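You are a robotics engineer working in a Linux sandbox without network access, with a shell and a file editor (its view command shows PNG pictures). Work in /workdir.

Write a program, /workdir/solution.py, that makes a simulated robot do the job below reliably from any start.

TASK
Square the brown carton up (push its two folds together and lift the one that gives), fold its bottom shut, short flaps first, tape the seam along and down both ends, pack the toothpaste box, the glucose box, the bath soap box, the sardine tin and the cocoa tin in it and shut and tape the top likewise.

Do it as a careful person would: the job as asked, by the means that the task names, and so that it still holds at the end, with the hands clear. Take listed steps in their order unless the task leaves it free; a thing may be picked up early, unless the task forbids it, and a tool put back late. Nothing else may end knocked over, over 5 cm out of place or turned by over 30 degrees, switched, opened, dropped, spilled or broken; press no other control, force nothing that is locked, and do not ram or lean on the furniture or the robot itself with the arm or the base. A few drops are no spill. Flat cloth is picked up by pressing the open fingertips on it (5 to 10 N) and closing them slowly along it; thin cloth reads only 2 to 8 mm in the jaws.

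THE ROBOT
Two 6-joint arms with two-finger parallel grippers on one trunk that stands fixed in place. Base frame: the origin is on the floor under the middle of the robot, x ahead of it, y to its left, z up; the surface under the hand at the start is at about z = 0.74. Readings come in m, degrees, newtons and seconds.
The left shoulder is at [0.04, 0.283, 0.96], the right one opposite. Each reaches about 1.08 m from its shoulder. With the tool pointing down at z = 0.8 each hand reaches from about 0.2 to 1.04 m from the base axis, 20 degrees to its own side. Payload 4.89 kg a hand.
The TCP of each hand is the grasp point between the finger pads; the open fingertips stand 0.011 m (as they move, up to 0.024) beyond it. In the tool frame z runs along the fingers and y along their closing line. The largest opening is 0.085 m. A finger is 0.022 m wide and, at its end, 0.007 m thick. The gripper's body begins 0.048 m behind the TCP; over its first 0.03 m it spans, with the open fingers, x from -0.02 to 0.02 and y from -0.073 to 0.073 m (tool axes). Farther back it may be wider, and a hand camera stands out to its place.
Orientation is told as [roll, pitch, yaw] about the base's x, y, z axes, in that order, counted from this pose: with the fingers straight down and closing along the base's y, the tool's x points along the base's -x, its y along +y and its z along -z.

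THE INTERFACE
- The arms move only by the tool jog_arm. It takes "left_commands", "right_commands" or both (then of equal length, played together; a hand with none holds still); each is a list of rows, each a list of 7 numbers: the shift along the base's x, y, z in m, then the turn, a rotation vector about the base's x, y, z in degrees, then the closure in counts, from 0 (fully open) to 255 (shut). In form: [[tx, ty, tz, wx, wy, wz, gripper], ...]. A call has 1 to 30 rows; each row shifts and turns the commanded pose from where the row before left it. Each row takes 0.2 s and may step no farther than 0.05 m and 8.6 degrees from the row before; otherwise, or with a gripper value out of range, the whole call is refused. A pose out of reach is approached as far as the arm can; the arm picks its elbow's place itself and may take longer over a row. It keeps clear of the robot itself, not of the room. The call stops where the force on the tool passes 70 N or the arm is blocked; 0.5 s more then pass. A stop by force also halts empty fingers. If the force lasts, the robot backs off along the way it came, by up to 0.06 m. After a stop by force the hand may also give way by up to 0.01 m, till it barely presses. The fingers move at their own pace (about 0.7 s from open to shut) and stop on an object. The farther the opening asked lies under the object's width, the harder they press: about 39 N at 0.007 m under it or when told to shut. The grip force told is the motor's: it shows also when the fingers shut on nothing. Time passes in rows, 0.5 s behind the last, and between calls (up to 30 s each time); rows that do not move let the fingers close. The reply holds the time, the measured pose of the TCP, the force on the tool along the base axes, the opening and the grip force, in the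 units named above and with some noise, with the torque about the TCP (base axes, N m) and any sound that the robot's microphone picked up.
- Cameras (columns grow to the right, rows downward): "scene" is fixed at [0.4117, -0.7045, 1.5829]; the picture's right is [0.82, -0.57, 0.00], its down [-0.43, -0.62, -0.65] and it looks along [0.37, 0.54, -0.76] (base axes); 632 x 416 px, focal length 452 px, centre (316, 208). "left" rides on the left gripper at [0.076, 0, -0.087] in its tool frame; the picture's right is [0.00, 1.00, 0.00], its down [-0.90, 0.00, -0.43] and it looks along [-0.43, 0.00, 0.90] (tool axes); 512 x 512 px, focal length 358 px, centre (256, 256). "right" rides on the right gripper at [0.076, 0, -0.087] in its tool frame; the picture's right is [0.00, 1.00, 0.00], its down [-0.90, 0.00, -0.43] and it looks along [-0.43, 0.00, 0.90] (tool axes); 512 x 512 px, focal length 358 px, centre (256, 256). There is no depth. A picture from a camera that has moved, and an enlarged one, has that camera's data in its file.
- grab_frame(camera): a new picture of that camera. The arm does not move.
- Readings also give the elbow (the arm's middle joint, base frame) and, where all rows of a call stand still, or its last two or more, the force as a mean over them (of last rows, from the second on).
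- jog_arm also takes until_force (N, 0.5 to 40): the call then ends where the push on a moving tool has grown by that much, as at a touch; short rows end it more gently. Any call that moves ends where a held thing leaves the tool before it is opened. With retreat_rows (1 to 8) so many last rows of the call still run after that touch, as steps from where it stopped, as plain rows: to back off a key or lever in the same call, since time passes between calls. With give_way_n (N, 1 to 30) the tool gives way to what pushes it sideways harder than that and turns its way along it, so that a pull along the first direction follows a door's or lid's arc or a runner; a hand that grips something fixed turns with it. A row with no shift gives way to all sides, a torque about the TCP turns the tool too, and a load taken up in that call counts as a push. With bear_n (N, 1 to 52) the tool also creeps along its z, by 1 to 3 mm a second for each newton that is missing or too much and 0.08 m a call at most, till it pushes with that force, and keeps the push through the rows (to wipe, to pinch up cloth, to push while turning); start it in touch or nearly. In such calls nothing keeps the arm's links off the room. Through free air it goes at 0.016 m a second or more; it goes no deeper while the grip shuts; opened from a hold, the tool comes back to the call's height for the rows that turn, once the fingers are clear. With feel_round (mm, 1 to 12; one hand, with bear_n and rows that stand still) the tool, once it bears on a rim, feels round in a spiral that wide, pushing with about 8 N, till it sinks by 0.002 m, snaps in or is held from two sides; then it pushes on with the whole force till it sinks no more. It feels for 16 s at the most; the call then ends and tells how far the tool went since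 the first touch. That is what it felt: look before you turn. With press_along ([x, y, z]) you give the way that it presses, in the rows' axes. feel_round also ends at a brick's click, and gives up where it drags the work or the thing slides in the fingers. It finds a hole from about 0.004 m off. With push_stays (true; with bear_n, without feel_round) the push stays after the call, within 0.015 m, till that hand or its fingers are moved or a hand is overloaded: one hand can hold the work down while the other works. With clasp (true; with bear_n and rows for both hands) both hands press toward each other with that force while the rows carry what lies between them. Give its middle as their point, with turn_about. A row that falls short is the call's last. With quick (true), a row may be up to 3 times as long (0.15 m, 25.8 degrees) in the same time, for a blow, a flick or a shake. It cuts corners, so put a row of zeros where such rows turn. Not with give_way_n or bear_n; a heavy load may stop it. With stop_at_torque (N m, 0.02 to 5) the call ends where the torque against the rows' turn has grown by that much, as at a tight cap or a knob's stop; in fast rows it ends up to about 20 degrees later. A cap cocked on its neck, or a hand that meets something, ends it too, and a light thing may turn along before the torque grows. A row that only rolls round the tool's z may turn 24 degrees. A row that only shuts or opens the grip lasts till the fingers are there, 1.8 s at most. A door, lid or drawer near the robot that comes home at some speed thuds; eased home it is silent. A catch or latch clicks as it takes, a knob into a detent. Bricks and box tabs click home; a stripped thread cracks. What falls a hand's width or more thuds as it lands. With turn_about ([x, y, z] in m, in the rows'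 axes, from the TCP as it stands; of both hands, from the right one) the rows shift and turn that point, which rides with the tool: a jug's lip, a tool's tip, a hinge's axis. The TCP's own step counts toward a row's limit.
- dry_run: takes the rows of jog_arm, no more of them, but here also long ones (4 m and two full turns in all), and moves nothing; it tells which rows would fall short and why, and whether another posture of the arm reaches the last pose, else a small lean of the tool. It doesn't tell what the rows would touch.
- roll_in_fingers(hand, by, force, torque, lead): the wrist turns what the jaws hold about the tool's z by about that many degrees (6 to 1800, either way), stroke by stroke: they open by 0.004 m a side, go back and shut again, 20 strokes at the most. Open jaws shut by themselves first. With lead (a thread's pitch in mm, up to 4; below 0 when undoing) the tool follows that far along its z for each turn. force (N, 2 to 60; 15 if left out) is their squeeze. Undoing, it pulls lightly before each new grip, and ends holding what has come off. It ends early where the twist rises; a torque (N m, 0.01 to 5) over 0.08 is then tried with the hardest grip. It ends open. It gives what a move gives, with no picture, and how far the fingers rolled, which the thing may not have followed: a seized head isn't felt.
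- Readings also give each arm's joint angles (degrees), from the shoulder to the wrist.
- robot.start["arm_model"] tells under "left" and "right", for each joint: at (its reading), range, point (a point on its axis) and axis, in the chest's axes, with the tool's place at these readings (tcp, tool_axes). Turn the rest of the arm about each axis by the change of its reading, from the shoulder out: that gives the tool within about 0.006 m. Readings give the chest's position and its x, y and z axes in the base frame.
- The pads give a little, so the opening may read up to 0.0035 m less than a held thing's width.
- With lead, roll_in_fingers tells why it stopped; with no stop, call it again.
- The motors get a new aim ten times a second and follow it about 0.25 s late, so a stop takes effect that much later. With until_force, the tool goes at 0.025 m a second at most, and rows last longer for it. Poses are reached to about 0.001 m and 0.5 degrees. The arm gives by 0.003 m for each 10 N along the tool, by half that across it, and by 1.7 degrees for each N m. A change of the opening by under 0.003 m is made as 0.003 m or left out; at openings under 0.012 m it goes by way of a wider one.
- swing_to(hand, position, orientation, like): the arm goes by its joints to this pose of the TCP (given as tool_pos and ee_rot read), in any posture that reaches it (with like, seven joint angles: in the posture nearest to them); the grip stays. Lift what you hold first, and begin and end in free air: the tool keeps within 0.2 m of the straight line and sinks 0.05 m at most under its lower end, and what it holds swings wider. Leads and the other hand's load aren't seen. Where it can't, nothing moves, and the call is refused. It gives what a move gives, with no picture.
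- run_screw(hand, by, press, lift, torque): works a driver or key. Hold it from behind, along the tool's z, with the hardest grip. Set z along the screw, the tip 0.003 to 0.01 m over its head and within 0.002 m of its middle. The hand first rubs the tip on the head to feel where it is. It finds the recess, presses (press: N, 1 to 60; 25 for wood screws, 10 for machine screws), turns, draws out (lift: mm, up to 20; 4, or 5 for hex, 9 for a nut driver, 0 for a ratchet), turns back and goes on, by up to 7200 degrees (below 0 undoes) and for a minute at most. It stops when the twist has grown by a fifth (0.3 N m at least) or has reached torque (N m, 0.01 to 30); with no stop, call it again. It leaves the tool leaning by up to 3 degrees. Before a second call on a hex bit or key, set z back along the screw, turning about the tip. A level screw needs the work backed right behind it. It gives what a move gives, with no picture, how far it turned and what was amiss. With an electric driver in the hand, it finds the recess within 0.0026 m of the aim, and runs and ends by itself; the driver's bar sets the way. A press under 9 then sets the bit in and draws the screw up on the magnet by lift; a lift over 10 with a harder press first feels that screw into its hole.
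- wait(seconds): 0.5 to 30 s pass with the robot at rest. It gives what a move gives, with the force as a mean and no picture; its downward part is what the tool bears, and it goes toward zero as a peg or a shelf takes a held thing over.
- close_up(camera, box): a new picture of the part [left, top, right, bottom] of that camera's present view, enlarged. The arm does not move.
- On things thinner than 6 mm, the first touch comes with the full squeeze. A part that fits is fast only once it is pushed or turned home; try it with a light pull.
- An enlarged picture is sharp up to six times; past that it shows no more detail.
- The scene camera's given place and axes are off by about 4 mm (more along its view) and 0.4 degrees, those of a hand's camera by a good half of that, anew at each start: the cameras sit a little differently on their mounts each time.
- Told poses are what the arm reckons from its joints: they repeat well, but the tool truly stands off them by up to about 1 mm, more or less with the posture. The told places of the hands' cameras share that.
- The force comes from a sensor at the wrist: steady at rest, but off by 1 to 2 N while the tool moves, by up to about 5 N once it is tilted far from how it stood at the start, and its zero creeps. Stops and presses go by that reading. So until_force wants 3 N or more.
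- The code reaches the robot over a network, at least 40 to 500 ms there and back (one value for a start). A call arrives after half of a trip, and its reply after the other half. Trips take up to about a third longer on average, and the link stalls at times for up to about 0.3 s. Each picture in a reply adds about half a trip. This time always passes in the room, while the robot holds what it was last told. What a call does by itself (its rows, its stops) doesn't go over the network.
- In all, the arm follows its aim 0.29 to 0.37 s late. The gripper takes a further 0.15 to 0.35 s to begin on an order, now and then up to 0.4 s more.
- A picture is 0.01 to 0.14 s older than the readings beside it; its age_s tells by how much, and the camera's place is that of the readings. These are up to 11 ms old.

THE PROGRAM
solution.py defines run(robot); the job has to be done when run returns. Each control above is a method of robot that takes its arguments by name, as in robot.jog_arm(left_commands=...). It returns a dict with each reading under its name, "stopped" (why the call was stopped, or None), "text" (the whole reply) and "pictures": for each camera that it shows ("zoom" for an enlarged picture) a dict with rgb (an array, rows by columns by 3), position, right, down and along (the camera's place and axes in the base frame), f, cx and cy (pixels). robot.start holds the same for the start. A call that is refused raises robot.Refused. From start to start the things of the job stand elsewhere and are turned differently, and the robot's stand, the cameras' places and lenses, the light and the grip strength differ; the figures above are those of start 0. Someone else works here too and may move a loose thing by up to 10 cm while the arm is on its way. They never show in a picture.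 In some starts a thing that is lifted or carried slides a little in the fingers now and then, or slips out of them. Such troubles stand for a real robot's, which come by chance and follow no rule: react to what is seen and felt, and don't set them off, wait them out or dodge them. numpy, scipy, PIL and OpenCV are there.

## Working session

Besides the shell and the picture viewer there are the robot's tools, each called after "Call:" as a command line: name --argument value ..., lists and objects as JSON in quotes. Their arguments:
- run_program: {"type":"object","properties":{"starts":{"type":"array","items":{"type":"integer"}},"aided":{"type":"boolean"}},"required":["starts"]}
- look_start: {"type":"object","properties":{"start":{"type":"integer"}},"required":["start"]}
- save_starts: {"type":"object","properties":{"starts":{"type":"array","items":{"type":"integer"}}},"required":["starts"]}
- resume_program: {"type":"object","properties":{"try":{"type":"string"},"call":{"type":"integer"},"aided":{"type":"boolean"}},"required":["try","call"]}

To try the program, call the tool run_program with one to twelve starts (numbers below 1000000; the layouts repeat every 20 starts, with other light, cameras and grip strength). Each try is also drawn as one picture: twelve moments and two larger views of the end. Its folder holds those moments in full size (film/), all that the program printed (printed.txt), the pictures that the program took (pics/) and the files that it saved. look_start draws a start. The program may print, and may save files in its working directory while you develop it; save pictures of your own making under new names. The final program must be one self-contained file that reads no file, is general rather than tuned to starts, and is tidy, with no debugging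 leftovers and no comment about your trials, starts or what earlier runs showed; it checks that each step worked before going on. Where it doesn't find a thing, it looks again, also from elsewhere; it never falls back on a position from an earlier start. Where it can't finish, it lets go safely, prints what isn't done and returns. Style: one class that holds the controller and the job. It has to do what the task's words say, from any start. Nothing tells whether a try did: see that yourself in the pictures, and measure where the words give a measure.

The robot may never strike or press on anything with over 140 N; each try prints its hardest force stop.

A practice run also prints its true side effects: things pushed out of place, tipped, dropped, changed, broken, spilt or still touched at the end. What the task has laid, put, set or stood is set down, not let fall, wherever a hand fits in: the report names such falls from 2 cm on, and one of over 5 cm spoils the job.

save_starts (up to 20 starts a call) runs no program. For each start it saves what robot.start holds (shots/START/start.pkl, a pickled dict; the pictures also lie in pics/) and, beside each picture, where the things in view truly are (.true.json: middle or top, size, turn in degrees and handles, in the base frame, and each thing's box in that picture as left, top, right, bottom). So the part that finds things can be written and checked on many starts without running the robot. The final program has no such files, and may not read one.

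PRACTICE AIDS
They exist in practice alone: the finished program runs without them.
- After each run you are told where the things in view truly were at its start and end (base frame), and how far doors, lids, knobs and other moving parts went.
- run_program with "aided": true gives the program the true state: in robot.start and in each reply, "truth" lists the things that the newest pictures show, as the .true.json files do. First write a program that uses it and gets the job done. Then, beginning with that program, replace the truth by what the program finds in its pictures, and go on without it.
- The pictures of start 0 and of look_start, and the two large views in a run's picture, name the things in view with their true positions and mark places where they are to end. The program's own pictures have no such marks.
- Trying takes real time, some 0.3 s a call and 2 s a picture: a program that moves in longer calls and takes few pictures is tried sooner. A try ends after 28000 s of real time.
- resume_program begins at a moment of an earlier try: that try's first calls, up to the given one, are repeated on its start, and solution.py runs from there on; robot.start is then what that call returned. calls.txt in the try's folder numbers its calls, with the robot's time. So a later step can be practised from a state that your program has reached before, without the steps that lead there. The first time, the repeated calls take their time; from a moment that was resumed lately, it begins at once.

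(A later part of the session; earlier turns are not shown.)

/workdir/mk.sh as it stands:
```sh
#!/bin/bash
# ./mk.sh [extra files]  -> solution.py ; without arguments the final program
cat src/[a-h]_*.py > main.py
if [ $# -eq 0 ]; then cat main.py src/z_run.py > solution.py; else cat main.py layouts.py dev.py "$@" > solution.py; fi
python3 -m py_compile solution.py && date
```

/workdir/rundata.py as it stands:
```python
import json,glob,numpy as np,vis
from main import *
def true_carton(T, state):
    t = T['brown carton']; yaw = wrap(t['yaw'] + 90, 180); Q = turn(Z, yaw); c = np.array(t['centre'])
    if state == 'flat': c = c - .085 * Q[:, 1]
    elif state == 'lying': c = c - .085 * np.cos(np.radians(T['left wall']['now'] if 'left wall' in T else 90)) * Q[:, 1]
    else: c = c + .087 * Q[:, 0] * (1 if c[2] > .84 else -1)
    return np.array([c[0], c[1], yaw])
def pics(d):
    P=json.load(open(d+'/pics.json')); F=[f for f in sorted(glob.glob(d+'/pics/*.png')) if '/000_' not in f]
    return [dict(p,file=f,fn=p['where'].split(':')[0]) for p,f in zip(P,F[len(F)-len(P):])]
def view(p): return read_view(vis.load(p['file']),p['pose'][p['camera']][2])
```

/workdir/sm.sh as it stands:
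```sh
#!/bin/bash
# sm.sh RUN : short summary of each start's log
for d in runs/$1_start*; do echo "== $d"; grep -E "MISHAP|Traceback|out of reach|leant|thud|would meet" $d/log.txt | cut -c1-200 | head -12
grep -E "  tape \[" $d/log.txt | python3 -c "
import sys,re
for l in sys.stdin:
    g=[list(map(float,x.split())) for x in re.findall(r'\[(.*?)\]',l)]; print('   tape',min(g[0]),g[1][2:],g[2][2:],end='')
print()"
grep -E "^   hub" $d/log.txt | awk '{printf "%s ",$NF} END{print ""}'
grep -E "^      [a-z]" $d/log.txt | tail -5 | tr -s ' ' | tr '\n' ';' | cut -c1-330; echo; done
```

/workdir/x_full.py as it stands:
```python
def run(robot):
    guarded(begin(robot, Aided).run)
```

View /workdir/runs/030_start59/film.png

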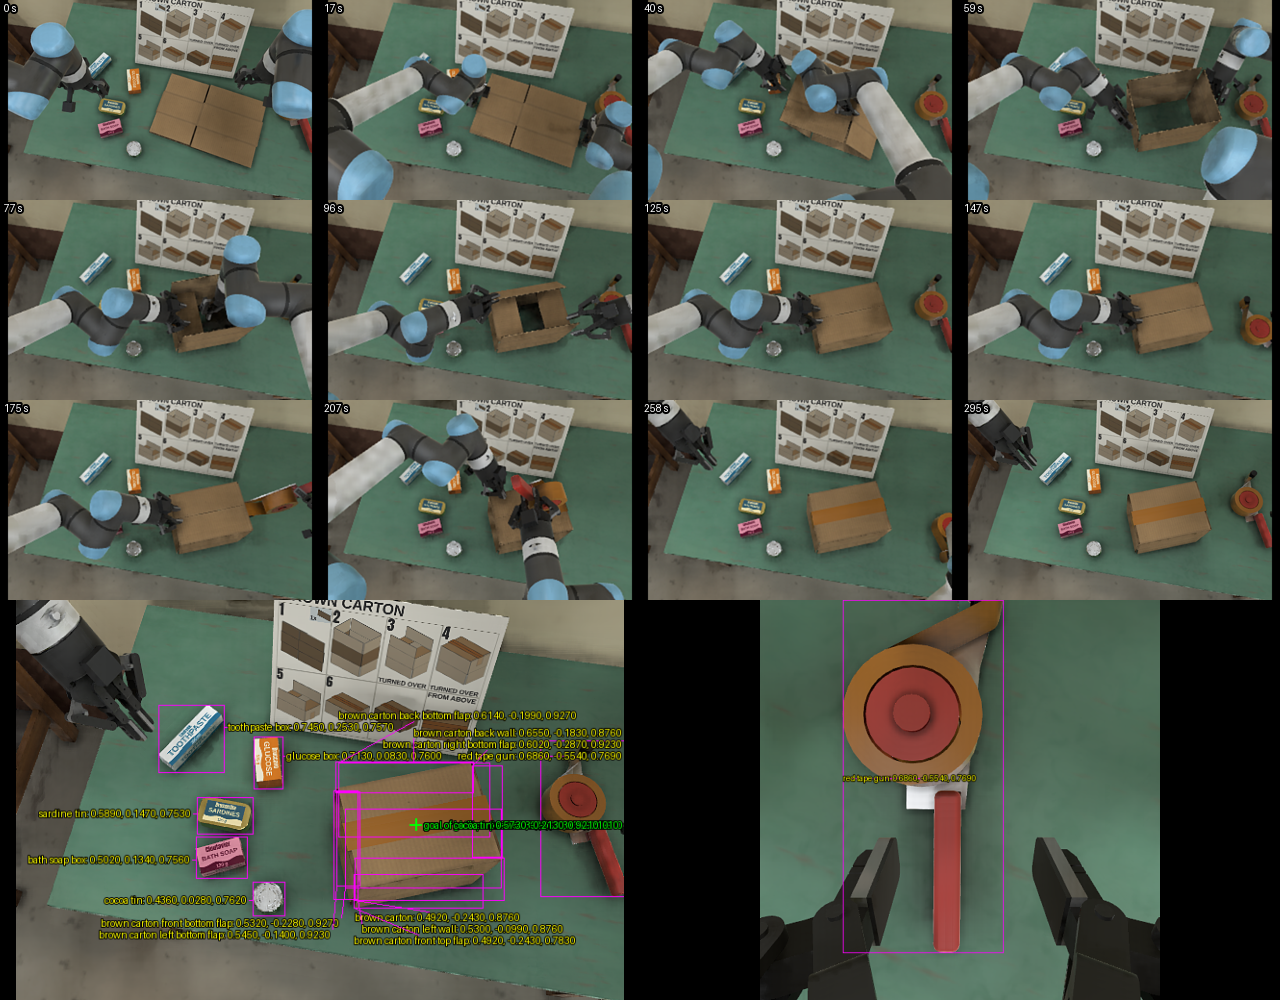

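```bash
cd /workdir; : > layouts.py; ./mk.sh x_full.py
```

```text
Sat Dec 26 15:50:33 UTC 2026
```

Call:
run_program --starts '[41,60,62,63,64,65,66,67]' --aided true

```text
start 41: the program ran to its end; ended at 745 s after 363 calls; force stops 0; side effects: none; picture: runs/031_start41/film.png
truly, at the start (base frame, m): brown carton middle [0.716, -0.148, 0.742], turned -114.0 degrees; toothpaste box middle [0.752, 0.077, 0.757], turned 65.0 degrees; brown carton inside top [0.675, -0.13, 0.828], turned -114.0 degrees; glucose box middle [0.894, 0.135, 0.76], turned 95.0 degrees; bath soap box middle [0.552, 0.206, 0.756], turned -96.0 degrees; sardine tin middle [0.725, 0.209, 0.753], turned -8.0 degrees; cocoa tin middle [0.592, 0.072, 0.762], turned -26.0 degrees; brown carton back wall middle [0.648, -0.303, 0.752], turned to 178.0 degrees (shut 90.0, open 0.0); brown carton back bottom flap middle [0.562, -0.265, 0.752], turned to 0.0 degrees (shut 90.0, open 0.0); brown carton back top flap middle [0.734, -0.341, 0.752], turned to 0.0 degrees (shut 90.0, open 0.0); brown carton front bottom flap middle [0.63, -0.11, 0.742], turned to 0.0 degrees (shut 90.0, open 0.0); brown carton left wall middle [0.73, -0.115, 0.749], turned to 2.0 degrees (shut 90.0, open 0.0); brown carton left bottom flap middle [0.648, -0.079, 0.749], turned to 0.0 degrees (shut 90.0, open 0.0); brown carton front top flap middle [0.802, -0.185, 0.742], turned to 0.0 degrees (shut 90.0, open 0.0); brown carton left top flap middle [0.813, -0.152, 0.749], turned to 0.0 degrees (shut 90.0, open 0.0)
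truly, at the end (base frame, m): brown carton middle [0.668, -0.174, 0.792], turned -71.0 degrees
truly, parts that move: brown carton back wall turns from 90 (shut) to 0 (open) degrees: 178 at the start, 45 to 178 on the way, 90.4 at the end; brown carton back bottom flap turns from 90 (shut) to 0 (open) degrees: 0 at the start, -0.4 to 90.3 on the way, 90 at the end; brown carton back top flap turns from 90 (shut) to 0 (open) degrees: 0 at the start, -1.3 to 90.3 on the way, 90.1 at the end; brown carton front bottom flap turns from 90 (shut) to 0 (open) degrees: 0 at the start, -0.3 to 90.3 on the way, 90 at the end; brown carton left wall turns from 90 (shut) to 0 (open) degrees: 2 at the start, 2 to 135 on the way, 89.6 at the end; brown carton left bottom flap turns from 90 (shut) to 0 (open) degrees: 0 at the start, 0 to 96.1 on the way, 89.7 at the end; brown carton front top flap turns from 90 (shut) to 0 (open) degrees: 0 at the start, -0.3 to 90.3 on the way, 90.2 at the end; brown carton left top flap turns from 90 (shut) to 0 (open) degrees: 0 at the start, 0 to 92.4 on the way, 90 at the end
Mishap: stopped in row 27 (right hand): the held thing left the tool; the commanded pose is now the measured one
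Mishap: stopped in row 4 (left hand): the held thing left the tool; the commanded pose is now the measured one
The carton is packed and taped.

start 60: the program ran to its end; ended at 771 s after 413 calls; force stops 0; side effects: none; picture: runs/031_start60/film.png
truly, at the start (base frame, m): brown carton middle [0.796, -0.198, 0.742], turned -94.0 degrees; toothpaste box middle [0.631, 0.265, 0.757], turned -163.0 degrees; brown carton inside top [0.751, -0.195, 0.828], turned -94.0 degrees; glucose box middle [0.604, 0.147, 0.76], turned 138.0 degrees; bath soap box middle [0.756, 0.022, 0.756], turned 104.0 degrees; sardine tin middle [0.952, 0.068, 0.753], turned 103.0 degrees; cocoa tin middle [0.582, -0.067, 0.762], turned -87.0 degrees; brown carton back bottom flap middle [0.69, -0.361, 0.752], turned to 0.0 degrees (shut 90.0, open 0.0); brown carton back wall middle [0.784, -0.367, 0.752], turned to 178.0 degrees (shut 90.0, open 0.0); brown carton front bottom flap middle [0.702, -0.191, 0.742], turned to 0.0 degrees (shut 90.0, open 0.0); brown carton back top flap middle [0.877, -0.374, 0.752], turned to 0.0 degrees (shut 90.0, open 0.0); brown carton left bottom flap middle [0.708, -0.157, 0.749], turned to 0.0 degrees (shut 90.0, open 0.0); brown carton left wall middle [0.798, -0.163, 0.749], turned to 2.0 degrees (shut 90.0, open 0.0); red tape gun middle [0.848, -0.629, 0.769], turned 4.0 degrees; brown carton front top flap middle [0.889, -0.204, 0.742], turned to 0.0 degrees (shut 90.0, open 0.0); brown carton left top flap middle [0.888, -0.169, 0.749], turned to 0.0 degrees (shut 90.0, open 0.0)
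truly, at the end (base frame, m): brown carton middle [0.725, -0.122, 0.792], turned -69.0 degrees
truly, parts that move: brown carton back bottom flap turns from 90 (shut) to 0 (open) degrees: 0 at the start, -0.5 to 90.3 on the way, 90 at the end; brown carton back wall turns from 90 (shut) to 0 (open) degrees: 178 at the start, 45 to 178 on the way, 90.3 at the end; brown carton front bottom flap turns from 90 (shut) to 0 (open) degrees: 0 at the start, 0 to 90.3 on the way, 90 at the end; brown carton back top flap turns from 90 (shut) to 0 (open) degrees: 0 at the start, 0 to 90.3 on the way, 90.1 at the end; brown carton left bottom flap turns from 90 (shut) to 0 (open) degrees: 0 at the start, 0 to 94.4 on the way, 89.7 at the end; brown carton left wall turns from 90 (shut) to 0 (open) degrees: 2 at the start, 2 to 135 on the way, 89.7 at the end; brown carton front top flap turns from 90 (shut) to 0 (open) degrees: 0 at the start, -0.6 to 90.3 on the way, 90.2 at the end; brown carton left top flap turns from 90 (shut) to 0 (open) degrees: 0 at the start, 0 to 92.8 on the way, 89.9 at the end
Mishap: stopped in row 4 (left hand): the held thing left the tool; the commanded pose is now the measured one
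Mishap: stopped in row 4 (left hand): the held thing left the tool; the commanded pose is now the measured one
Mishap: stopped in row 4 (left hand): the held thing left the tool; the commanded pose is now the measured one
The carton is packed and taped.

start 62: the program ran to its end; ended at 706 s after 346 calls; force stops 0; side effects: none; picture: runs/031_start62/film.png
truly, at the start (base frame, m): brown carton middle [0.532, -0.261, 0.742], turned -97.0 degrees; toothpaste box middle [0.693, 0.116, 0.757], turned -11.0 degrees; brown carton inside top [0.488, -0.255, 0.828], turned -97.0 degrees; glucose box middle [0.687, -0.085, 0.76], turned -41.0 degrees; bath soap box middle [0.502, -0.07, 0.756], turned -82.0 degrees; sardine tin middle [0.466, 0.06, 0.753], turned -57.0 degrees; cocoa tin middle [0.585, -0.065, 0.762], turned -73.0 degrees; brown carton right top flap middle [0.597, -0.475, 0.745], turned to -0.0 degrees (shut 90.0, open 0.0); brown carton back top flap middle [0.605, -0.441, 0.752], turned to 0.0 degrees (shut 90.0, open 0.0); brown carton right wall middle [0.507, -0.464, 0.745], turned to 2.0 degrees (shut 90.0, open 0.0); brown carton back wall middle [0.512, -0.429, 0.752], turned to 178.0 degrees (shut 90.0, open 0.0); red tape gun middle [0.611, -0.732, 0.769], turned 11.0 degrees; carton leaflet middle [0.854, -0.399, 0.873], turned -89.0 degrees; brown carton right bottom flap middle [0.418, -0.453, 0.745], turned to -0.0 degrees (shut 90.0, open 0.0); brown carton back bottom flap middle [0.419, -0.418, 0.752], turned to 0.0 degrees (shut 90.0, open 0.0); brown carton left top flap middle [0.626, -0.237, 0.749], turned to 0.0 degrees (shut 90.0, open 0.0)
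truly, at the end (base frame, m): brown carton middle [0.643, -0.194, 0.792], turned -70.0 degrees; red tape gun middle [0.614, -0.729, 0.769], turned 12.0 degrees; brown carton right top flap middle [0.589, -0.299, 0.839], turned to 89.9 degrees (shut 90.0, open 0.0); brown carton right wall middle [0.604, -0.339, 0.792], turned to 89.7 degrees (shut 90.0, open 0.0)
truly, parts that move: brown carton right top flap turns from 90 (shut) to 0 (open) degrees: -0 at the start, -0 to 90.9 on the way, 89.9 at the end; brown carton back top flap turns from 90 (shut) to 0 (open) degrees: 0 at the start, -1.8 to 90.3 on the way, 90.1 at the end; brown carton right wall turns from 90 (shut) to 0 (open) degrees: 2 at the start, 2 to 135 on the way, 89.7 at the end; brown carton back wall turns from 90 (shut) to 0 (open) degrees: 178 at the start, 45 to 178 on the way, 90.3 at the end; brown carton right bottom flap turns from 90 (shut) to 0 (open) degrees: -0 at the start, -0 to 92.5 on the way, 89.7 at the end; brown carton back bottom flap turns from 90 (shut) to 0 (open) degrees: 0 at the start, 0 to 90.3 on the way, 90 at the end; brown carton left top flap turns from 90 (shut) to 0 (open) degrees: 0 at the start, 0 to 90.3 on the way, 89.9 at the end; brown carton left wall turns from 90 (shut) to 0 (open) degrees: 2 at the start, 2 to 135 on the way, 89.7 at the end
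Mishap: stopped in row 5 (left hand): the held thing left the tool; the commanded pose is now the measured one
The carton is packed and taped.

start 63: the program ran to its end; ended at 698 s after 353 calls; force stops 0; side effects: none; picture: runs/031_start63/film.png
truly, at the start (base frame, m): toothpaste box middle [0.7, 0.159, 0.757], turned -20.0 degrees; brown carton inside top [0.598, -0.217, 0.828], turned -86.0 degrees; glucose box middle [0.635, -0.016, 0.76], turned -37.0 degrees; bath soap box middle [0.513, -0.025, 0.756], turned 120.0 degrees; sardine tin middle [0.525, 0.12, 0.753], turned -135.0 degrees; cocoa tin middle [0.769, -0.033, 0.762], turned 43.0 degrees; brown carton back bottom flap middle [0.561, -0.39, 0.752], turned to 0.0 degrees (shut 90.0, open 0.0); brown carton right bottom flap middle [0.567, -0.425, 0.745], turned to -0.0 degrees (shut 90.0, open 0.0); brown carton back wall middle [0.655, -0.383, 0.752], turned to 178.0 degrees (shut 90.0, open 0.0); brown carton front bottom flap middle [0.549, -0.221, 0.742], turned to 0.0 degrees (shut 90.0, open 0.0); red tape gun middle [0.628, -0.581, 0.769], turned 23.0 degrees; brown carton left bottom flap middle [0.55, -0.186, 0.749], turned to 0.0 degrees (shut 90.0, open 0.0); brown carton back top flap middle [0.748, -0.377, 0.752], turned to 0.0 degrees (shut 90.0, open 0.0); brown carton left wall middle [0.64, -0.179, 0.749], turned to 2.0 degrees (shut 90.0, open 0.0); brown carton front top flap middle [0.736, -0.207, 0.742], turned to 0.0 degrees (shut 90.0, open 0.0); brown carton left top flap middle [0.729, -0.172, 0.749], turned to 0.0 degrees (shut 90.0, open 0.0)
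truly, at the end (base frame, m): brown carton middle [0.652, -0.183, 0.792], turned -70.0 degrees; red tape gun middle [0.63, -0.577, 0.769], turned 24.0 degrees; brown carton right top flap middle [0.598, -0.287, 0.839], turned to 89.9 degrees (shut 90.0, open 0.0); brown carton right wall middle [0.613, -0.328, 0.792], turned to 89.7 degrees (shut 90.0, open 0.0)
truly, parts that move: brown carton back bottom flap turns from 90 (shut) to 0 (open) degrees: 0 at the start, 0 to 90.3 on the way, 90 at the end; brown carton right bottom flap turns from 90 (shut) to 0 (open) degrees: -0 at the start, -0 to 93.4 on the way, 89.7 at the end; brown carton back wall turns from 90 (shut) to 0 (open) degrees: 178 at the start, 45 to 178 on the way, 90.3 at the end; brown carton front bottom flap turns from 90 (shut) to 0 (open) degrees: 0 at the start, 0 to 90.3 on the way, 90 at the end; brown carton left bottom flap turns from 90 (shut) to 0 (open) degrees: 0 at the start, 0 to 92.8 on the way, 89.7 at the end; brown carton back top flap turns from 90 (shut) to 0 (open) degrees: 0 at the start, -0.8 to 90.3 on the way, 90.1 at the end; brown carton left wall turns from 90 (shut) to 0 (open) degrees: 2 at the start, 2 to 135 on the way, 89.7 at the end; brown carton front top flap turns from 90 (shut) to 0 (open) degrees: 0 at the start, 0 to 90.3 on the way, 90.2 at the end
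The carton is packed and taped.

start 64: the program ran to its end; ended at 696 s after 376 calls; force stops 0; side effects: none; picture: runs/031_start64/film.png
truly, at the start (base frame, m): brown carton middle [0.591, -0.106, 0.742], turned -84.0 degrees; toothpaste box middle [0.76, 0.178, 0.757], turned 24.0 degrees; brown carton inside top [0.547, -0.11, 0.828], turned -84.0 degrees; glucose box middle [0.616, 0.089, 0.76], turned -85.0 degrees; bath soap box middle [0.471, 0.086, 0.756], turned -92.0 degrees; sardine tin middle [0.599, 0.212, 0.753], turned 177.0 degrees; cocoa tin middle [0.474, 0.183, 0.762], turned 74.0 degrees; brown carton back wall middle [0.609, -0.275, 0.752], turned to 178.0 degrees (shut 90.0, open 0.0); brown carton back top flap middle [0.702, -0.265, 0.752], turned to 0.0 degrees (shut 90.0, open 0.0); brown carton right wall middle [0.612, -0.31, 0.745], turned to 2.0 degrees (shut 90.0, open 0.0); brown carton right top flap middle [0.702, -0.3, 0.745], turned to -0.0 degrees (shut 90.0, open 0.0); brown carton back bottom flap middle [0.516, -0.284, 0.752], turned to 0.0 degrees (shut 90.0, open 0.0); carton leaflet middle [0.87, -0.188, 0.873], turned -87.0 degrees; brown carton front top flap middle [0.685, -0.096, 0.742], turned to 0.0 degrees (shut 90.0, open 0.0); brown carton left wall middle [0.588, -0.071, 0.749], turned to 2.0 degrees (shut 90.0, open 0.0); brown carton left top flap middle [0.677, -0.061, 0.749], turned to 0.0 degrees (shut 90.0, open 0.0)
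truly, at the end (base frame, m): brown carton middle [0.655, -0.186, 0.792], turned -69.0 degrees; red tape gun middle [0.603, -0.561, 0.769], turned 33.0 degrees; brown carton right wall middle [0.617, -0.331, 0.792], turned to 89.9 degrees (shut 90.0, open 0.0)
truly, parts that move: brown carton back wall turns from 90 (shut) to 0 (open) degrees: 178 at the start, 45 to 178 on the way, 90.1 at the end; brown carton back top flap turns from 90 (shut) to 0 (open) degrees: 0 at the start, -0.9 to 90.3 on the way, 90.1 at the end; brown carton right wall turns from 90 (shut) to 0 (open) degrees: 2 at the start, 2 to 135 on the way, 89.9 at the end; brown carton right top flap turns from 90 (shut) to 0 (open) degrees: -0 at the start, -0 to 91 on the way, 89.9 at the end; brown carton back bottom flap turns from 90 (shut) to 0 (open) degrees: 0 at the start, -0.2 to 90.3 on the way, 90 at the end; brown carton front top flap turns from 90 (shut) to 0 (open) degrees: 0 at the start, -0.2 to 90.3 on the way, 90.2 at the end; brown carton left wall turns from 90 (shut) to 0 (open) degrees: 2 at the start, 2 to 135 on the way, 89.9 at the end; brown carton left top flap turns from 90 (shut) to 0 (open) degrees: 0 at the start, 0 to 92.9 on the way, 89.9 at the end
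Mishap: stopped in row 8 (left hand): the held thing left the tool; the commanded pose is now the measured one
Mishap: the tape gun has slid in the fingers
The carton is packed and taped.

start 65: the program ran to its end; ended at 645 s after 311 calls; force stops 0; side effects: none; picture: runs/031_start65/film.png
truly, at the start (base frame, m): toothpaste box middle [0.817, 0.091, 0.757], turned -117.0 degrees; brown carton inside top [0.56, -0.079, 0.828], turned -96.0 degrees; glucose box middle [0.559, 0.183, 0.76], turned 179.0 degrees; bath soap box middle [0.685, 0.106, 0.756], turned 135.0 degrees; sardine tin middle [0.643, 0.306, 0.753], turned 87.0 degrees; cocoa tin middle [0.87, 0.222, 0.762], turned -102.0 degrees; brown carton back wall middle [0.588, -0.253, 0.752], turned to 178.0 degrees (shut 90.0, open 0.0); brown carton back top flap middle [0.681, -0.262, 0.752], turned to 0.0 degrees (shut 90.0, open 0.0); brown carton right wall middle [0.584, -0.288, 0.745], turned to 2.0 degrees (shut 90.0, open 0.0); brown carton right top flap middle [0.674, -0.297, 0.745], turned to -0.0 degrees (shut 90.0, open 0.0); brown carton back bottom flap middle [0.495, -0.243, 0.752], turned to 0.0 degrees (shut 90.0, open 0.0); brown carton right bottom flap middle [0.495, -0.279, 0.745], turned to -0.0 degrees (shut 90.0, open 0.0); brown carton front top flap middle [0.698, -0.093, 0.742], turned to 0.0 degrees (shut 90.0, open 0.0); brown carton left wall middle [0.608, -0.049, 0.749], turned to 2.0 degrees (shut 90.0, open 0.0); brown carton left top flap middle [0.698, -0.058, 0.749], turned to 0.0 degrees (shut 90.0, open 0.0); brown carton front bottom flap middle [0.511, -0.074, 0.742], turned to 0.0 degrees (shut 90.0, open 0.0)
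truly, at the end (base frame, m): brown carton middle [0.674, -0.172, 0.792], turned -69.0 degrees; red tape gun middle [0.737, -0.547, 0.769], turned 10.0 degrees
truly, parts that move: brown carton back wall turns from 90 (shut) to 0 (open) degrees: 178 at the start, 45 to 178 on the way, 90.3 at the end; brown carton back top flap turns from 90 (shut) to 0 (open) degrees: 0 at the start, -1.7 to 90.3 on the way, 90.1 at the end; brown carton right wall turns from 90 (shut) to 0 (open) degrees: 2 at the start, 2 to 135 on the way, 89.7 at the end; brown carton right top flap turns from 90 (shut) to 0 (open) degrees: -0 at the start, -0 to 92.3 on the way, 89.9 at the end; brown carton back bottom flap turns from 90 (shut) to 0 (open) degrees: 0 at the start, -0.1 to 90.3 on the way, 90 at the end; brown carton right bottom flap turns from 90 (shut) to 0 (open) degrees: -0 at the start, -0 to 94.3 on the way, 89.7 at the end; brown carton front top flap turns from 90 (shut) to 0 (open) degrees: 0 at the start, 0 to 90.3 on the way, 90.2 at the end; brown carton left wall turns from 90 (shut) to 0 (open) degrees: 2 at the start, 2 to 135 on the way, 89.7 at the end
The carton is packed and taped.

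start 66: the program ran to its end; ended at 638 s after 342 calls; force stops 0; side effects: none; picture: runs/031_start66/film.png
truly, at the start (base frame, m): brown carton middle [0.696, -0.03, 0.742], turned -118.0 degrees; toothpaste box middle [0.917, 0.096, 0.757], turned 170.0 degrees; brown carton inside top [0.657, -0.009, 0.828], turned -118.0 degrees; glucose box middle [0.819, 0.224, 0.76], turned -19.0 degrees; bath soap box middle [0.637, 0.195, 0.756], turned -3.0 degrees; sardine tin middle [0.687, 0.303, 0.753], turned -66.0 degrees; cocoa tin middle [0.52, 0.155, 0.762], turned -112.0 degrees; brown carton back wall middle [0.617, -0.18, 0.752], turned to 178.0 degrees (shut 90.0, open 0.0); brown carton back bottom flap middle [0.534, -0.136, 0.752], turned to 0.0 degrees (shut 90.0, open 0.0); brown carton right bottom flap middle [0.521, -0.169, 0.745], turned to -0.0 degrees (shut 90.0, open 0.0); brown carton back top flap middle [0.7, -0.224, 0.752], turned to 0.0 degrees (shut 90.0, open 0.0); brown carton left bottom flap middle [0.633, 0.043, 0.749], turned to 0.0 degrees (shut 90.0, open 0.0); brown carton front bottom flap middle [0.613, 0.014, 0.742], turned to 0.0 degrees (shut 90.0, open 0.0); brown carton front top flap middle [0.779, -0.074, 0.742], turned to 0.0 degrees (shut 90.0, open 0.0); brown carton left wall middle [0.713, 0.001, 0.749], turned to 2.0 degrees (shut 90.0, open 0.0); brown carton left top flap middle [0.792, -0.041, 0.749], turned to 0.0 degrees (shut 90.0, open 0.0)
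truly, at the end (base frame, m): brown carton middle [0.675, -0.171, 0.792], turned -68.0 degrees; red tape gun middle [0.735, -0.532, 0.769], turned -1.0 degrees
truly, parts that move: brown carton back wall turns from 90 (shut) to 0 (open) degrees: 178 at the start, 45 to 178 on the way, 89.9 at the end; brown carton back bottom flap turns from 90 (shut) to 0 (open) degrees: 0 at the start, 0 to 90.3 on the way, 90 at the end; brown carton right bottom flap turns from 90 (shut) to 0 (open) degrees: -0 at the start, -0 to 92.4 on the way, 89.7 at the end; brown carton back top flap turns from 90 (shut) to 0 (open) degrees: 0 at the start, -1.6 to 90.3 on the way, 90.1 at the end; brown carton left bottom flap turns from 90 (shut) to 0 (open) degrees: 0 at the start, 0 to 92.4 on the way, 89.7 at the end; brown carton front bottom flap turns from 90 (shut) to 0 (open) degrees: 0 at the start, -0.1 to 90.3 on the way, 90 at the end; brown carton front top flap turns from 90 (shut) to 0 (open) degrees: 0 at the start, 0 to 90.3 on the way, 90.2 at the end; brown carton left wall turns from 90 (shut) to 0 (open) degrees: 2 at the start, 2 to 135 on the way, 90.1 at the end
Mishap: the fingers met something at the glucose box
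The carton is packed and taped.

start 67: the program ran to its end; ended at 686 s after 359 calls; force stops 0; side effects: none; picture: runs/031_start67/film.png
truly, at the start (base frame, m): brown carton middle [0.61, -0.265, 0.742], turned -90.0 degrees; toothpaste box middle [0.79, 0.049, 0.757], turned -100.0 degrees; brown carton inside top [0.565, -0.265, 0.828], turned -90.0 degrees; glucose box middle [0.561, -0.033, 0.76], turned 63.0 degrees; bath soap box middle [0.789, -0.092, 0.756], turned -105.0 degrees; sardine tin middle [0.673, 0.141, 0.753], turned 118.0 degrees; cocoa tin middle [0.467, 0.069, 0.762], turned 11.0 degrees; brown carton back wall middle [0.61, -0.435, 0.752], turned to 178.0 degrees (shut 90.0, open 0.0); brown carton back bottom flap middle [0.516, -0.435, 0.752], turned to 0.0 degrees (shut 90.0, open 0.0); brown carton back top flap middle [0.704, -0.435, 0.752], turned to 0.0 degrees (shut 90.0, open 0.0); brown carton front bottom flap middle [0.516, -0.265, 0.742], turned to 0.0 degrees (shut 90.0, open 0.0); brown carton left wall middle [0.61, -0.23, 0.749], turned to 2.0 degrees (shut 90.0, open 0.0); brown carton front top flap middle [0.704, -0.265, 0.742], turned to 0.0 degrees (shut 90.0, open 0.0); brown carton left bottom flap middle [0.52, -0.23, 0.749], turned to 0.0 degrees (shut 90.0, open 0.0); brown carton left top flap middle [0.7, -0.23, 0.749], turned to 0.0 degrees (shut 90.0, open 0.0); red tape gun middle [0.624, -0.701, 0.769], turned 10.0 degrees
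truly, at the end (base frame, m): brown carton middle [0.656, -0.181, 0.792], turned -70.0 degrees; red tape gun middle [0.626, -0.696, 0.769], turned 11.0 degrees; brown carton right top flap middle [0.602, -0.285, 0.839], turned to 89.9 degrees (shut 90.0, open 0.0); brown carton right wall middle [0.617, -0.326, 0.792], turned to 89.7 degrees (shut 90.0, open 0.0)
truly, parts that move: brown carton back wall turns from 90 (shut) to 0 (open) degrees: 178 at the start, 45 to 178 on the way, 90.3 at the end; brown carton back bottom flap turns from 90 (shut) to 0 (open) degrees: 0 at the start, -0.6 to 90.3 on the way, 90 at the end; brown carton back top flap turns from 90 (shut) to 0 (open) degrees: 0 at the start, -0.1 to 90.3 on the way, 90.1 at the end; brown carton front bottom flap turns from 90 (shut) to 0 (open) degrees: 0 at the start, 0 to 90.3 on the way, 90 at the end; brown carton left wall turns from 90 (shut) to 0 (open) degrees: 2 at the start, 2 to 135 on the way, 89.7 at the end; brown carton front top flap turns from 90 (shut) to 0 (open) degrees: 0 at the start, -0.6 to 90.3 on the way, 90.2 at the end; brown carton left bottom flap turns from 90 (shut) to 0 (open) degrees: 0 at the start, 0 to 94.8 on the way, 89.7 at the end; brown carton left top flap turns from 90 (shut) to 0 (open) degrees: 0 at the start, 0 to 93.5 on the way, 89.9 at the end
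Mishap: nothing is where a hand should press
The carton is packed and taped.
```

```bash
cd /workdir; ./sm.sh 031 | cut -c1-260
```

```text
== runs/031_start41
   MISHAP RuntimeError('stopped in row 27 (right hand): the held thing left the tool; the commanded pose is now the measured one')
   MISHAP RuntimeError('stopped in row 4 (left hand): the held thing left the tool; the commanded pose is now the measured one')
   tape 0.57 [0.66, 0.68] [0.7, 0.68]   tape 0.53 [0.63, 0.67] [0.65, 0.6]
0.0 0.0 -0.2 0.0 0.0 0.0 0.0 0.9 
 toothpaste box (2,-24,23) -0.3691912792008196 7; glucose box (21,46,27) -0.3691912792008196 0; bath soap box (22,-20,56) -0.36919127920083383 7; sardine tin (22,48,60) 0.6308087207991804 0; cocoa tin (0,-85,29) -40.36919127920082 0;

== runs/031_start60
   MISHAP RuntimeError('stopped in row 4 (left hand): the held thing left the tool; the commanded pose is now the measured one')
   MISHAP RuntimeError('stopped in row 4 (left hand): the held thing left the tool; the commanded pose is now the measured one')
   MISHAP RuntimeError('stopped in row 4 (left hand): the held thing left the tool; the commanded pose is now the measured one')
   tape 0.62 [0.6, 0.6] [0.68, 0.67]   tape 0.61 [0.6, 0.65] [0.56, 0.54]
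0.0 0.0 -0.5 0.0 0.0 -1.3 
 toothpaste box (-1,-25,23) 0.7440216012532233 7; glucose box (20,46,27) -0.25597839874677675 0; bath soap box (20,-21,56) 0.7440216012532233 7; sardine tin (20,47,60) 0.7440216012532233 0; cocoa tin (1,-84,29) 78.74402160125322 0;

== runs/031_start62
   MISHAP RuntimeError('stopped in row 5 (left hand): the held thing left the tool; the commanded pose is now the measured one')
   tape 0.59 [0.66, 0.63] [0.59, 0.58]   tape 0.55 [0.56, 0.55] [0.53, 0.53]
0.0 0.0 0.1 0.0 0.0 3.0 
 toothpaste box (0,-25,23) 0.21288201579793053 7; glucose box (19,47,27) 0.21288201579793053 0; bath soap box (22,-22,56) 0.21288201579793053 7; sardine tin (22,47,60) 0.21288201579793053 0; cocoa tin (1,-84,29) -87.78711798420207 0;

== runs/031_start63
   tape 0.61 [0.61, 0.61] [0.77, 0.76]   tape 0.58 [0.68, 0.67] [0.63, 0.6]
0.0 0.0 -0.1 0.0 0.0 -0.1 
 toothpaste box (5,-24,23) -0.14255190102220183 6; glucose box (24,45,27) -0.14255190102220183 0; bath soap box (24,-23,56) -0.14255190102221604 6; sardine tin (25,47,61) -0.14255190102221604 0; cocoa tin (2,-88,29) 28.857448098977798 0;

== runs/031_start64
213 [386] put_in:1183 L(561,80,988) F(0.5,-0.8,-0.2) w29 STOP row 8 (left hand): the held thing left the tool; the commanded p ## heard: thud C(658,-181,792)y20t90 lbf=90 rbf=90
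   MISHAP RuntimeError('stopped in row 8 (left hand): the held thing left the tool; the commanded pose is now the measured one')
   MISHAP RuntimeError('the tape gun has slid in the fingers')
   tape 0.56 [0.75, 0.72] [0.6, 0.61]   tape 0.53 [0.56, 0.59] [0.56, 0.55]
0.0 0.0 -0.8 0.0 0.0 0.0 0.0 0.2 
 toothpaste box (-2,-23,23) -0.6492536341225446 7; glucose box (19,46,27) -0.6492536341225446 0; bath soap box (19,-20,56) -0.6492536341225446 7; sardine tin (19,47,60) -0.6492536341225446 0; cocoa tin (-0,-82,29) 59.350746365877455 0;

== runs/031_start65
   tape 0.56 [0.67, 0.66] [0.63, 0.62]   tape 0.57 [0.67, 0.7] [0.6, 0.59]
0.0 0.0 -0.8 0.0 0.0 0.0 
 toothpaste box (-1,-25,23) 0.1560996014638647 7; glucose box (20,46,27) 0.1560996014638647 0; bath soap box (22,-21,56) 0.1560996014638647 7; sardine tin (20,47,60) 0.1560996014638647 0; cocoa tin (1,-84,29) 63.156099601463865 0;

== runs/031_start66
   MISHAP RuntimeError('the fingers met something at the glucose box')
   tape 0.6 [0.55, 0.54] [0.59, 0.59]   tape 0.56 [0.61, 0.63] [0.58, 0.56]
0.0 0.0 -1.0 0.0 0.0 -0.6 
 toothpaste box (1,-23,23) -0.874573511820472 6; glucose box (21,46,27) 0.12542648817952795 0; bath soap box (21,-22,56) 0.12542648817952795 6; sardine tin (23,47,60) 0.12542648817952795 0; cocoa tin (0,-86,29) 53.12542648817953 0;

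== runs/031_start67
   MISHAP RuntimeError('nothing is where a hand should press')
   tape 0.64 [0.51, 0.54] [0.7, 0.67]   tape 0.63 [0.6, 0.61] [0.56, 0.55]
0.0 0.0 0.0 0.0 0.0 0.5 
 toothpaste box (2,-25,23) 0.51868431199631 6; glucose box (22,46,27) 0.51868431199631 0; bath soap box (23,-21,56) 0.51868431199631 6; sardine tin (23,47,60) 0.51868431199631 0; cocoa tin (2,-87,29) -3.48131568800369 0;
```

```bash
cd /workdir && for s in 60 66 67 64 41 62; do echo "=== $s"; grep -n -B7 -A9 MISHAP runs/031_start$s/log.txt | grep -v "^--" | cut -d- -f2- | sed -E 's/ (C\(.*)$//; s/STOP row/S/; s/\(left hand\): //; s/\(right hand\): //' | cut -c1-135 | grep -v let_go; done
```

```text
=== 60
   thing cocoa tin [   0.583    -0.0661 -143.7591]  q1.00 (1,1,0) on
7 [13] approach_good:1105 L(758,23,887) F(-0.2,0.2,0.7) w82 
   thing bath soap box [  0.7552   0.0228 -75.2031]  q1.00 (-1,1,1) on
9 [15] take_good:1116 L(755,23,799) F(0.1,0.5,0.7) w74 
10 [18] take_good:1117 L(755,23,765) F(0.1,0.2,0.1) w74 
11 [20] take_good:1119 L(755,23,765) F(-0.1,0.2,0.2) w52 
12 [21] take_good:1125 L(755,23,828) F(-0.1,0.2,-0.4) w36 S 4 the held thing left the tool; the commanded p 
16:   MISHAP RuntimeError('stopped in row 4 the held thing left the tool; the commanded pose is now the measured one')
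16 [30] look_over:512 L(449,110,1240) F(0.2,0.2,-0.1) w85 R(450,-450,1239) F(0.3,-0.3,0.2) w85 
19 [33] look_over:512 L(681,110,1200) F(0.0,0.2,0.2) w85 R(680,-450,1199) F(0.5,-0.2,0.3) w85 
22 [35] look_over:512 L(540,110,1140) F(0.3,0.2,0.1) w85 R(540,-450,1141) F(0.4,0.1,0.1) w85 
25 [38] look_over:512 L(750,110,1120) F(-0.2,0.0,0.4) w85 R(750,-450,1120) F(0.3,-0.1,-0.5) w85 
   carton flat [ 0.7924 -0.2831 -3.8772] q1.00 (2,-0,0)
   thing tape gun [ 0.851  -0.6341  3.7394]  q0.95 (3,-5,-0) on
228 [408] put_in:1194 L(676,-170,987) F(-0.2,0.5,-0.8) w49  bbf=90
229 [411] approach_good:1105 L(606,149,886) F(0.2,0.1,-0.2) w80 
   thing glucose box [  0.6054   0.1466 -42.0218]  q1.00 (1,-0,-0) on
231 [414] take_good:1116 L(606,146,806) F(0.1,-0.1,0.2) w72  bbf=90
232 [416] take_good:1117 L(605,147,766) F(0.0,0.0,0.5) w72  bbf=90
233 [418] take_good:1119 L(605,147,766) F(-0.5,0.2,1.4) w50  bbf=90
234 [420] take_good:1125 L(605,147,828) F(-0.2,-0.1,-0.5) w35 S 4 the held thing left the tool; the commanded p  bbf=90
231:   MISHAP RuntimeError('stopped in row 4 the held thing left the tool; the commanded pose is now the measured one')
238 [428] look_over:512 L(450,110,1240) F(0.5,0.4,-0.6) w85 
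   thing glucose box [  0.6042   0.1469 -42.4715]  q1.00 (1,1,-0) on
240 [431] approach_good:1105 L(604,148,886) F(0.1,0.0,0.0) w80 
   thing glucose box [  0.6048   0.1464 -42.06  ]  q1.00 (2,0,-0) on
242 [432] take_good:1116 L(605,146,806) F(-0.1,0.0,0.2) w72  bbf=90
243 [435] take_good:1117 L(605,147,766) F(0.1,-0.1,0.8) w72  bbf=90
244 [437] take_good:1119 L(604,147,766) F(0.2,0.1,0.5) w50  bbf=90
245 [438] take_good:1125 L(605,146,828) F(0.3,-0.1,-0.4) w37 S 4 the held thing left the tool; the commanded p  bbf=90
243:   MISHAP RuntimeError('stopped in row 4 the held thing left the tool; the commanded pose is now the measured one')
249 [446] look_over:512 L(450,110,1240) F(0.7,0.4,-0.4) w85 
   thing glucose box [  0.6043   0.1507 -41.7589]  q0.85 (1,2,2) on
251 [449] approach_good:1105 L(604,150,886) F(0.7,-0.3,0.0) w80 
   thing glucose box [  0.6049   0.149  -43.4815]  q1.00 (2,-0,1) on
253 [450] take_good:1116 L(605,149,805) F(0.5,-0.1,0.5) w72  bbf=90
254 [453] take_good:1117 L(605,149,766) F(0.0,-0.1,0.3) w72  bbf=90
=== 66
180 [320] lower_good:1131 L(625,-218,773) F(0.3,-0.3,-1.4) w40 S 5 the force on the tool changed by as much as w  bbf=90
181 [321] lower_good:1138 L(625,-218,773) F(0.3,-0.1,-0.1) w49  bbf=90
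182 [324] put_in:1194 L(624,-217,988) F(0.8,-0.4,-0.5) w49 
183 [327] approach_good:1105 L(815,220,886) F(0.4,0.0,0.2) w70 
   thing glucose box [  0.8182   0.2214 -19.5081]  q1.00 (-1,-3,-1) on
185 [329] take_good:1116 L(819,222,806) F(0.0,-0.3,0.1) w73 
186 [330] take_good:1117 L(818,222,794) F(0.5,-0.4,1.2) w73 S 1 the force on the tool changed by as much as w 
184:   MISHAP RuntimeError('the fingers met something at the glucose box')
190 [339] look_over:512 L(450,110,1241) F(0.9,-0.2,-0.3) w85 
   thing glucose box [  0.7485   0.1892 -22.2624]  q0.70 (-0,-5,3) on
192 [342] look_over:512 L(680,110,1200) F(0.6,-0.4,0.3) w85 
   thing glucose box [  0.7487   0.1902 -23.947 ]  q0.89 (-0,-4,1) on
194 [344] approach_good:1105 L(749,190,886) F(0.3,-0.6,0.2) w80 
   thing glucose box [  0.7497   0.1909 -24.8331]  q1.00 (1,-3,0) on
=== 67
200 [378] press:491 L(782,-88,785) F(-0.8,-0.5,-1.5) w0  bbf=90
201 [380] press:491 L(782,-88,783) F(-1.3,-0.7,-1.3) w0  bbf=90
202 [380] press:491 L(782,-88,782) F(-1.2,-1.6,-1.4) w0  bbf=90
203 [381] press:491 L(782,-88,781) F(-1.7,-1.1,-1.3) w0  bbf=90
204 [382] press:491 L(782,-88,779) F(-0.8,-0.7,-1.1) w0  bbf=90
205 [383] press:491 L(783,-88,778) F(-0.4,-0.5,-0.8) w0  bbf=90
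206 [384] press:491 L(782,-88,777) F(-0.7,-0.7,-0.8) w0  bbf=90
204:   MISHAP RuntimeError('nothing is where a hand should press')
210 [393] look_over:512 L(450,110,1241) F(-0.2,-0.9,-1.0) w85  bbf=90
   thing bath soap box [   0.8559   -0.0195 -103.6841]  q1.00 (-2,1,0) on
212 [397] approach_good:1105 L(778,23,905) F(-0.8,-0.4,-0.8) w85 
   thing bath soap box [   0.8581   -0.0195 -104.3112]  q1.00 (0,1,-0) on
214 [399] move_good:1166 L(853,-18,802) F(-1.3,-0.6,-1.5) w0 
215 [400] press:491 L(853,-18,801) F(-0.6,-1.0,-1.2) w0 
=== 64
207 [375] approach_good:1105 L(475,87,886) F(0.0,-0.8,0.5) w82 
   thing bath soap box [ 0.4719  0.0885 88.608 ]  q1.00 (1,2,1) on
209 [378] take_good:1116 L(471,88,799) F(0.5,-0.6,0.3) w74  bbf=90
210 [380] take_good:1117 L(472,88,766) F(-0.1,-0.4,0.4) w74  bbf=90
211 [382] take_good:1119 L(472,88,766) F(0.2,-0.3,0.3) w52  bbf=90
212 [383] take_good:1125 L(473,88,828) F(0.2,-0.8,-1.4) w52  bbf=90
213 [386] put_in:1183 L(561,80,988) F(0.5,-0.8,-0.2) w29 S 8 the held thing left the tool; the commanded p ## heard: thud
210:   MISHAP RuntimeError('stopped in row 8 the held thing left the tool; the commanded pose is now the measured one')
217 [393] look_over:512 L(450,110,1239) F(0.6,-0.4,-0.1) w85 
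   thing bath soap box [ 0.5703  0.0775 89.5387]  q1.00 (5,1,2) on
219 [397] approach_good:1105 L(571,77,887) F(0.5,-0.5,-0.3) w85 
   thing bath soap box [ 0.5662  0.0789 88.0804]  q1.00 (1,2,0) on
221 [400] take_good:1116 L(566,79,799) F(0.1,-0.2,0.5) w75  bbf=90
222 [402] take_good:1117 L(566,79,765) F(-0.2,-0.2,0.2) w75  bbf=90
   thing tape gun [ 0.6047 -0.5614 33.0564]  q0.99 (4,-0,1) on
288 [553] take_gun:891 L(538,-107,868) F(-0.2,2.2,17.5) w36 R(577,-596,821) F(0.2,0.7,-0.1) w60  bbf=90 btf=90
289 [556] take_gun:892 L(538,-107,868) F(0.1,1.1,17.1) w36 R(578,-597,780) F(-0.3,0.7,0.1) w60  bbf=90 btf=90
290 [557] take_gun:894 L(538,-107,868) F(-0.1,1.4,17.3) w36 R(577,-596,780) F(0.3,0.7,0.0) w22 M0.12 g34  bbf=90 btf=90
   hub [0.4 0.8 1.7] sag 0.0
292 [560] take_gun:902 L(538,-107,868) F(0.3,-0.3,16.8) w36 R(629,-563,903) F(0.0,-0.1,-4.0) w22 M0.15 g34  bbf=90 btf=90
   hub [  4.6   0.9 -14.7] sag 0.0
295:   MISHAP RuntimeError('the tape gun has slid in the fingers')
295 [564] return_gun:937 L(538,-107,868) F(-0.4,3.5,17.4) w36 R(575,-598,799) F(0.0,1.4,-4.5) w22 M0.40 g34  bbf=90 btf=90
296 [565] return_gun:939 R(575,-598,786) F(0.2,1.0,-3.4) w22 M0.33 g34 S 1 the force on the tool changed by as much as   bbf=90 btf=89
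297 [567] return_gun:940 L(538,-107,870) F(0.1,1.4,4.9) w35 R(575,-598,786) F(-0.4,1.0,-0.1) w60  bbf=90 btf=89
298 [569] return_gun:941 L(537,-107,870) F(0.0,0.6,5.2) w35 R(575,-598,899) F(0.1,1.2,-0.5) w60  bbf=90 btf=89
302 [575] approach_gun:847 L(537,-107,870) F(-0.2,1.8,5.6) w35 R(578,-596,901) F(-0.3,0.4,-0.1) w60  bbf=90 btf=89
=== 41
131 [242] tape_seam:1003 L(628,-103,955) F(-0.6,1.1,21.0) w0 R(479,49,991) F(-4.0,6.0,-0.5) w22 M0.75 g27  bbf=90
132 [244] tape_seam:1007 L(628,-103,955) F(-0.8,1.5,21.2) w0 R(494,8,1028) F(-2.1,2.2,-2.9) w22 M0.43 g27  bbf=90
133 [246] tape_seam:1008 L(628,-103,955) F(-0.6,1.5,21.1) w0 R(490,21,1044) F(-2.7,0.5,-3.0) w22 M0.27 g26  bbf=90
134 [248] tape_seam:1010 L(628,-103,955) F(-0.8,1.8,21.2) w0 R(490,20,1071) F(-2.2,0.5,-3.4) w22 M0.25 g27 ## heard: snap bbf=90
135 [251] tape_seam:1011 L(600,207,1085) F(-0.5,-0.9,0.3) w0  bbf=90
136 [258] return_gun:937 R(669,-597,979) F(-1.9,0.0,-2.9) w22 M0.42 g27  bbf=90
137 [264] return_gun:937 R(817,-575,927) F(2.0,-0.9,-0.8) w0 S 27 the held thing left the tool; the commanded  bbf=90
136:   MISHAP RuntimeError('stopped in row 27 the held thing left the tool; the commanded pose is now the measured one')
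141 [272] approach_gun:847 R(755,-564,901) F(-1.1,1.0,0.5) w61  bbf=90
   thing tape gun [ 0.7754 -0.5987 -9.7531]  q0.95 (-3,-4,1) on
143 [276] approach_gun:847 R(732,-606,901) F(-0.1,0.2,0.6) w61  bbf=90
   thing tape gun [ 0.7759 -0.598  -9.9279]  q0.99 (-2,-3,1) on
145 [278] approach_gun:847 R(732,-604,900) F(-1.0,0.3,0.2) w61  bbf=90
   thing tape gun [ 0.7759 -0.598  -9.9114]  q0.99 (-2,-3,1) on
233 [467] put_in:1194 L(616,-216,988) F(0.0,0.5,0.2) w60  bbf=90
234 [470] approach_good:1105 L(723,211,887) F(-0.2,0.0,0.4) w85 
   thing sardine tin [   0.7246    0.2095 -187.6938]  q1.00 (-0,0,0) on
236 [472] take_good:1116 L(725,210,792) F(-0.9,1.0,0.8) w78 
237 [474] take_good:1117 L(724,209,767) F(-0.2,0.5,0.7) w78 
238 [477] take_good:1119 L(724,209,767) F(-0.2,0.5,0.8) w56 
239 [479] take_good:1125 L(724,209,828) F(0.7,0.5,-0.5) w46 S 4 the held thing left the tool; the commanded p 
237:   MISHAP RuntimeError('stopped in row 4 the held thing left the tool; the commanded pose is now the measured one')
243 [487] look_over:512 L(450,110,1240) F(1.0,0.6,0.2) w85  bbf=90
   thing sardine tin [   0.7268    0.2346 -151.5496]  q1.00 (-4,1,-1) on
245 [491] approach_good:1105 L(727,235,886) F(0.6,-0.9,0.6) w85 
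   thing sardine tin [   0.7298    0.2339 -151.3127]  q1.00 (-1,-0,-0) on
247 [493] take_good:1116 L(730,233,793) F(0.5,0.3,0.8) w78  bbf=90
248 [495] take_good:1117 L(730,234,766) F(0.0,0.5,0.8) w78  bbf=90
=== 62
205 [409] approach_good:1105 L(545,139,886) F(-1.1,-0.5,1.0) w82 
   thing bath soap box [  0.5468   0.1398 -82.105 ]  q1.00 (2,1,-0) on
207 [411] take_good:1116 L(547,140,799) F(-1.0,-0.7,0.3) w74 
208 [413] take_good:1117 L(547,140,766) F(-0.9,-0.4,0.5) w74 
209 [416] take_good:1119 L(547,140,766) F(-1.2,-0.6,0.4) w52 
210 [417] take_good:1125 L(547,140,828) F(-1.1,-0.5,-1.2) w52 
211 [419] put_in:1183 L(672,85,828) F(-1.4,-1.2,0.5) w22 S 5 the held thing left the tool; the commanded p 
209:   MISHAP RuntimeError('stopped in row 5 the held thing left the tool; the commanded pose is now the measured one')
215 [427] look_over:512 L(450,110,1240) F(-1.4,-0.1,0.5) w85  bbf=90
   thing bath soap box [  0.6072   0.1092 -82.966 ]  q1.00 (4,-3,-1) on
217 [432] approach_good:1105 L(607,109,886) F(-1.0,-0.6,0.6) w85 
   thing bath soap box [  0.605    0.1131 -82.4375]  q0.94 (2,1,-0) on
219 [434] take_good:1116 L(605,114,799) F(-1.1,-0.2,0.8) w75 
220 [436] take_good:1117 L(605,113,766) F(-1.1,-0.7,1.3) w75 
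```

```bash
cd /workdir && cat tmp/t5.py | head -20; python3 tmp/t5.py runs/031_start*; for d in runs/031_start*; do echo $d $(grep -E "heard:.*snap" $d/log.txt | awk '{print $3}' | tr '\n' ' ') "| re-taped:" $(grep -c "  tape \[" $d/log.txt) $(grep -oE " g[0-9]+ " $d/log.txt | sort | uniq -c | sort -rn | head -1); done
```

```text
import sys; sys.path.insert(0,'.')
import rundata, numpy as np, cv2
from main import *
rows=[]
for d in sys.argv[1:]:
    P=[p for p in rundata.pics(d) if p['fn']=='find_carton'][-2:]; ims=[]
    for p in P:
        v=rundata.view(p); c=rundata.true_carton(p['truth'],'top') if 'centre' in p['truth'].get('brown carton',{}) else np.array(p['carton']); side=SIDE[p['camera']]
        uu,zz=np.meshgrid(np.linspace(-.06,.06,240),np.linspace(.12,-.01,260))
        pts=np.stack([uu,np.where(zz>.106,side*(HALF_V+.002-(zz-.106)),side*(HALF_V+.002)),np.minimum(zz,.106)],-1)
        sp=pixels(v,on_table(c,pts)); im=np.stack([sample(v['rgb'][...,k],sp,0) for k in (2,1,0)],-1); im=np.clip(im*1.5,0,255).astype(np.uint8).copy()
        for z in range(0,110,10): y=int((.12-z/1000)*2000); cv2.line(im,(0,y),(20,y),(255,255,255),1); cv2.putText(im,str(z),(22,y+4),0,.35,(255,255,255))
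        ims.append(im)
    rows.append(np.vstack(ims))
cv2.imwrite('tmp/m.png',np.hstack(rows))
runs/031_start41 tape_seam:1010 roll:957 tape_seam:1003 tape_seam:1007 | re-taped: 2 80 g27
runs/031_start60 tape_seam:1007 roll:957 tape_seam:1003 tape_seam:1007 | re-taped: 2 93 g42
runs/031_start62 tape_seam:1010 roll:957 tape_seam:1003 tape_seam:1010 | re-taped: 2 75 g27
runs/031_start63 tape_seam:1007 roll:957 tape_seam:1003 tape_seam:1007 | re-taped: 2 85 g33
runs/031_start64 tape_seam:1007 roll:957 tape_seam:1003 tape_seam:1007 | re-taped: 2 111 g34
runs/031_start65 tape_seam:1010 roll:957 tape_seam:1003 tape_seam:1007 | re-taped: 2 85 g26
runs/031_start66 tape_seam:1007 roll:957 tape_seam:1003 tape_seam:1007 | re-taped: 2 88 g42
runs/031_start67 tape_seam:1007 roll:957 tape_seam:1003 tape_seam:1007 | re-taped: 2 89 g40
```

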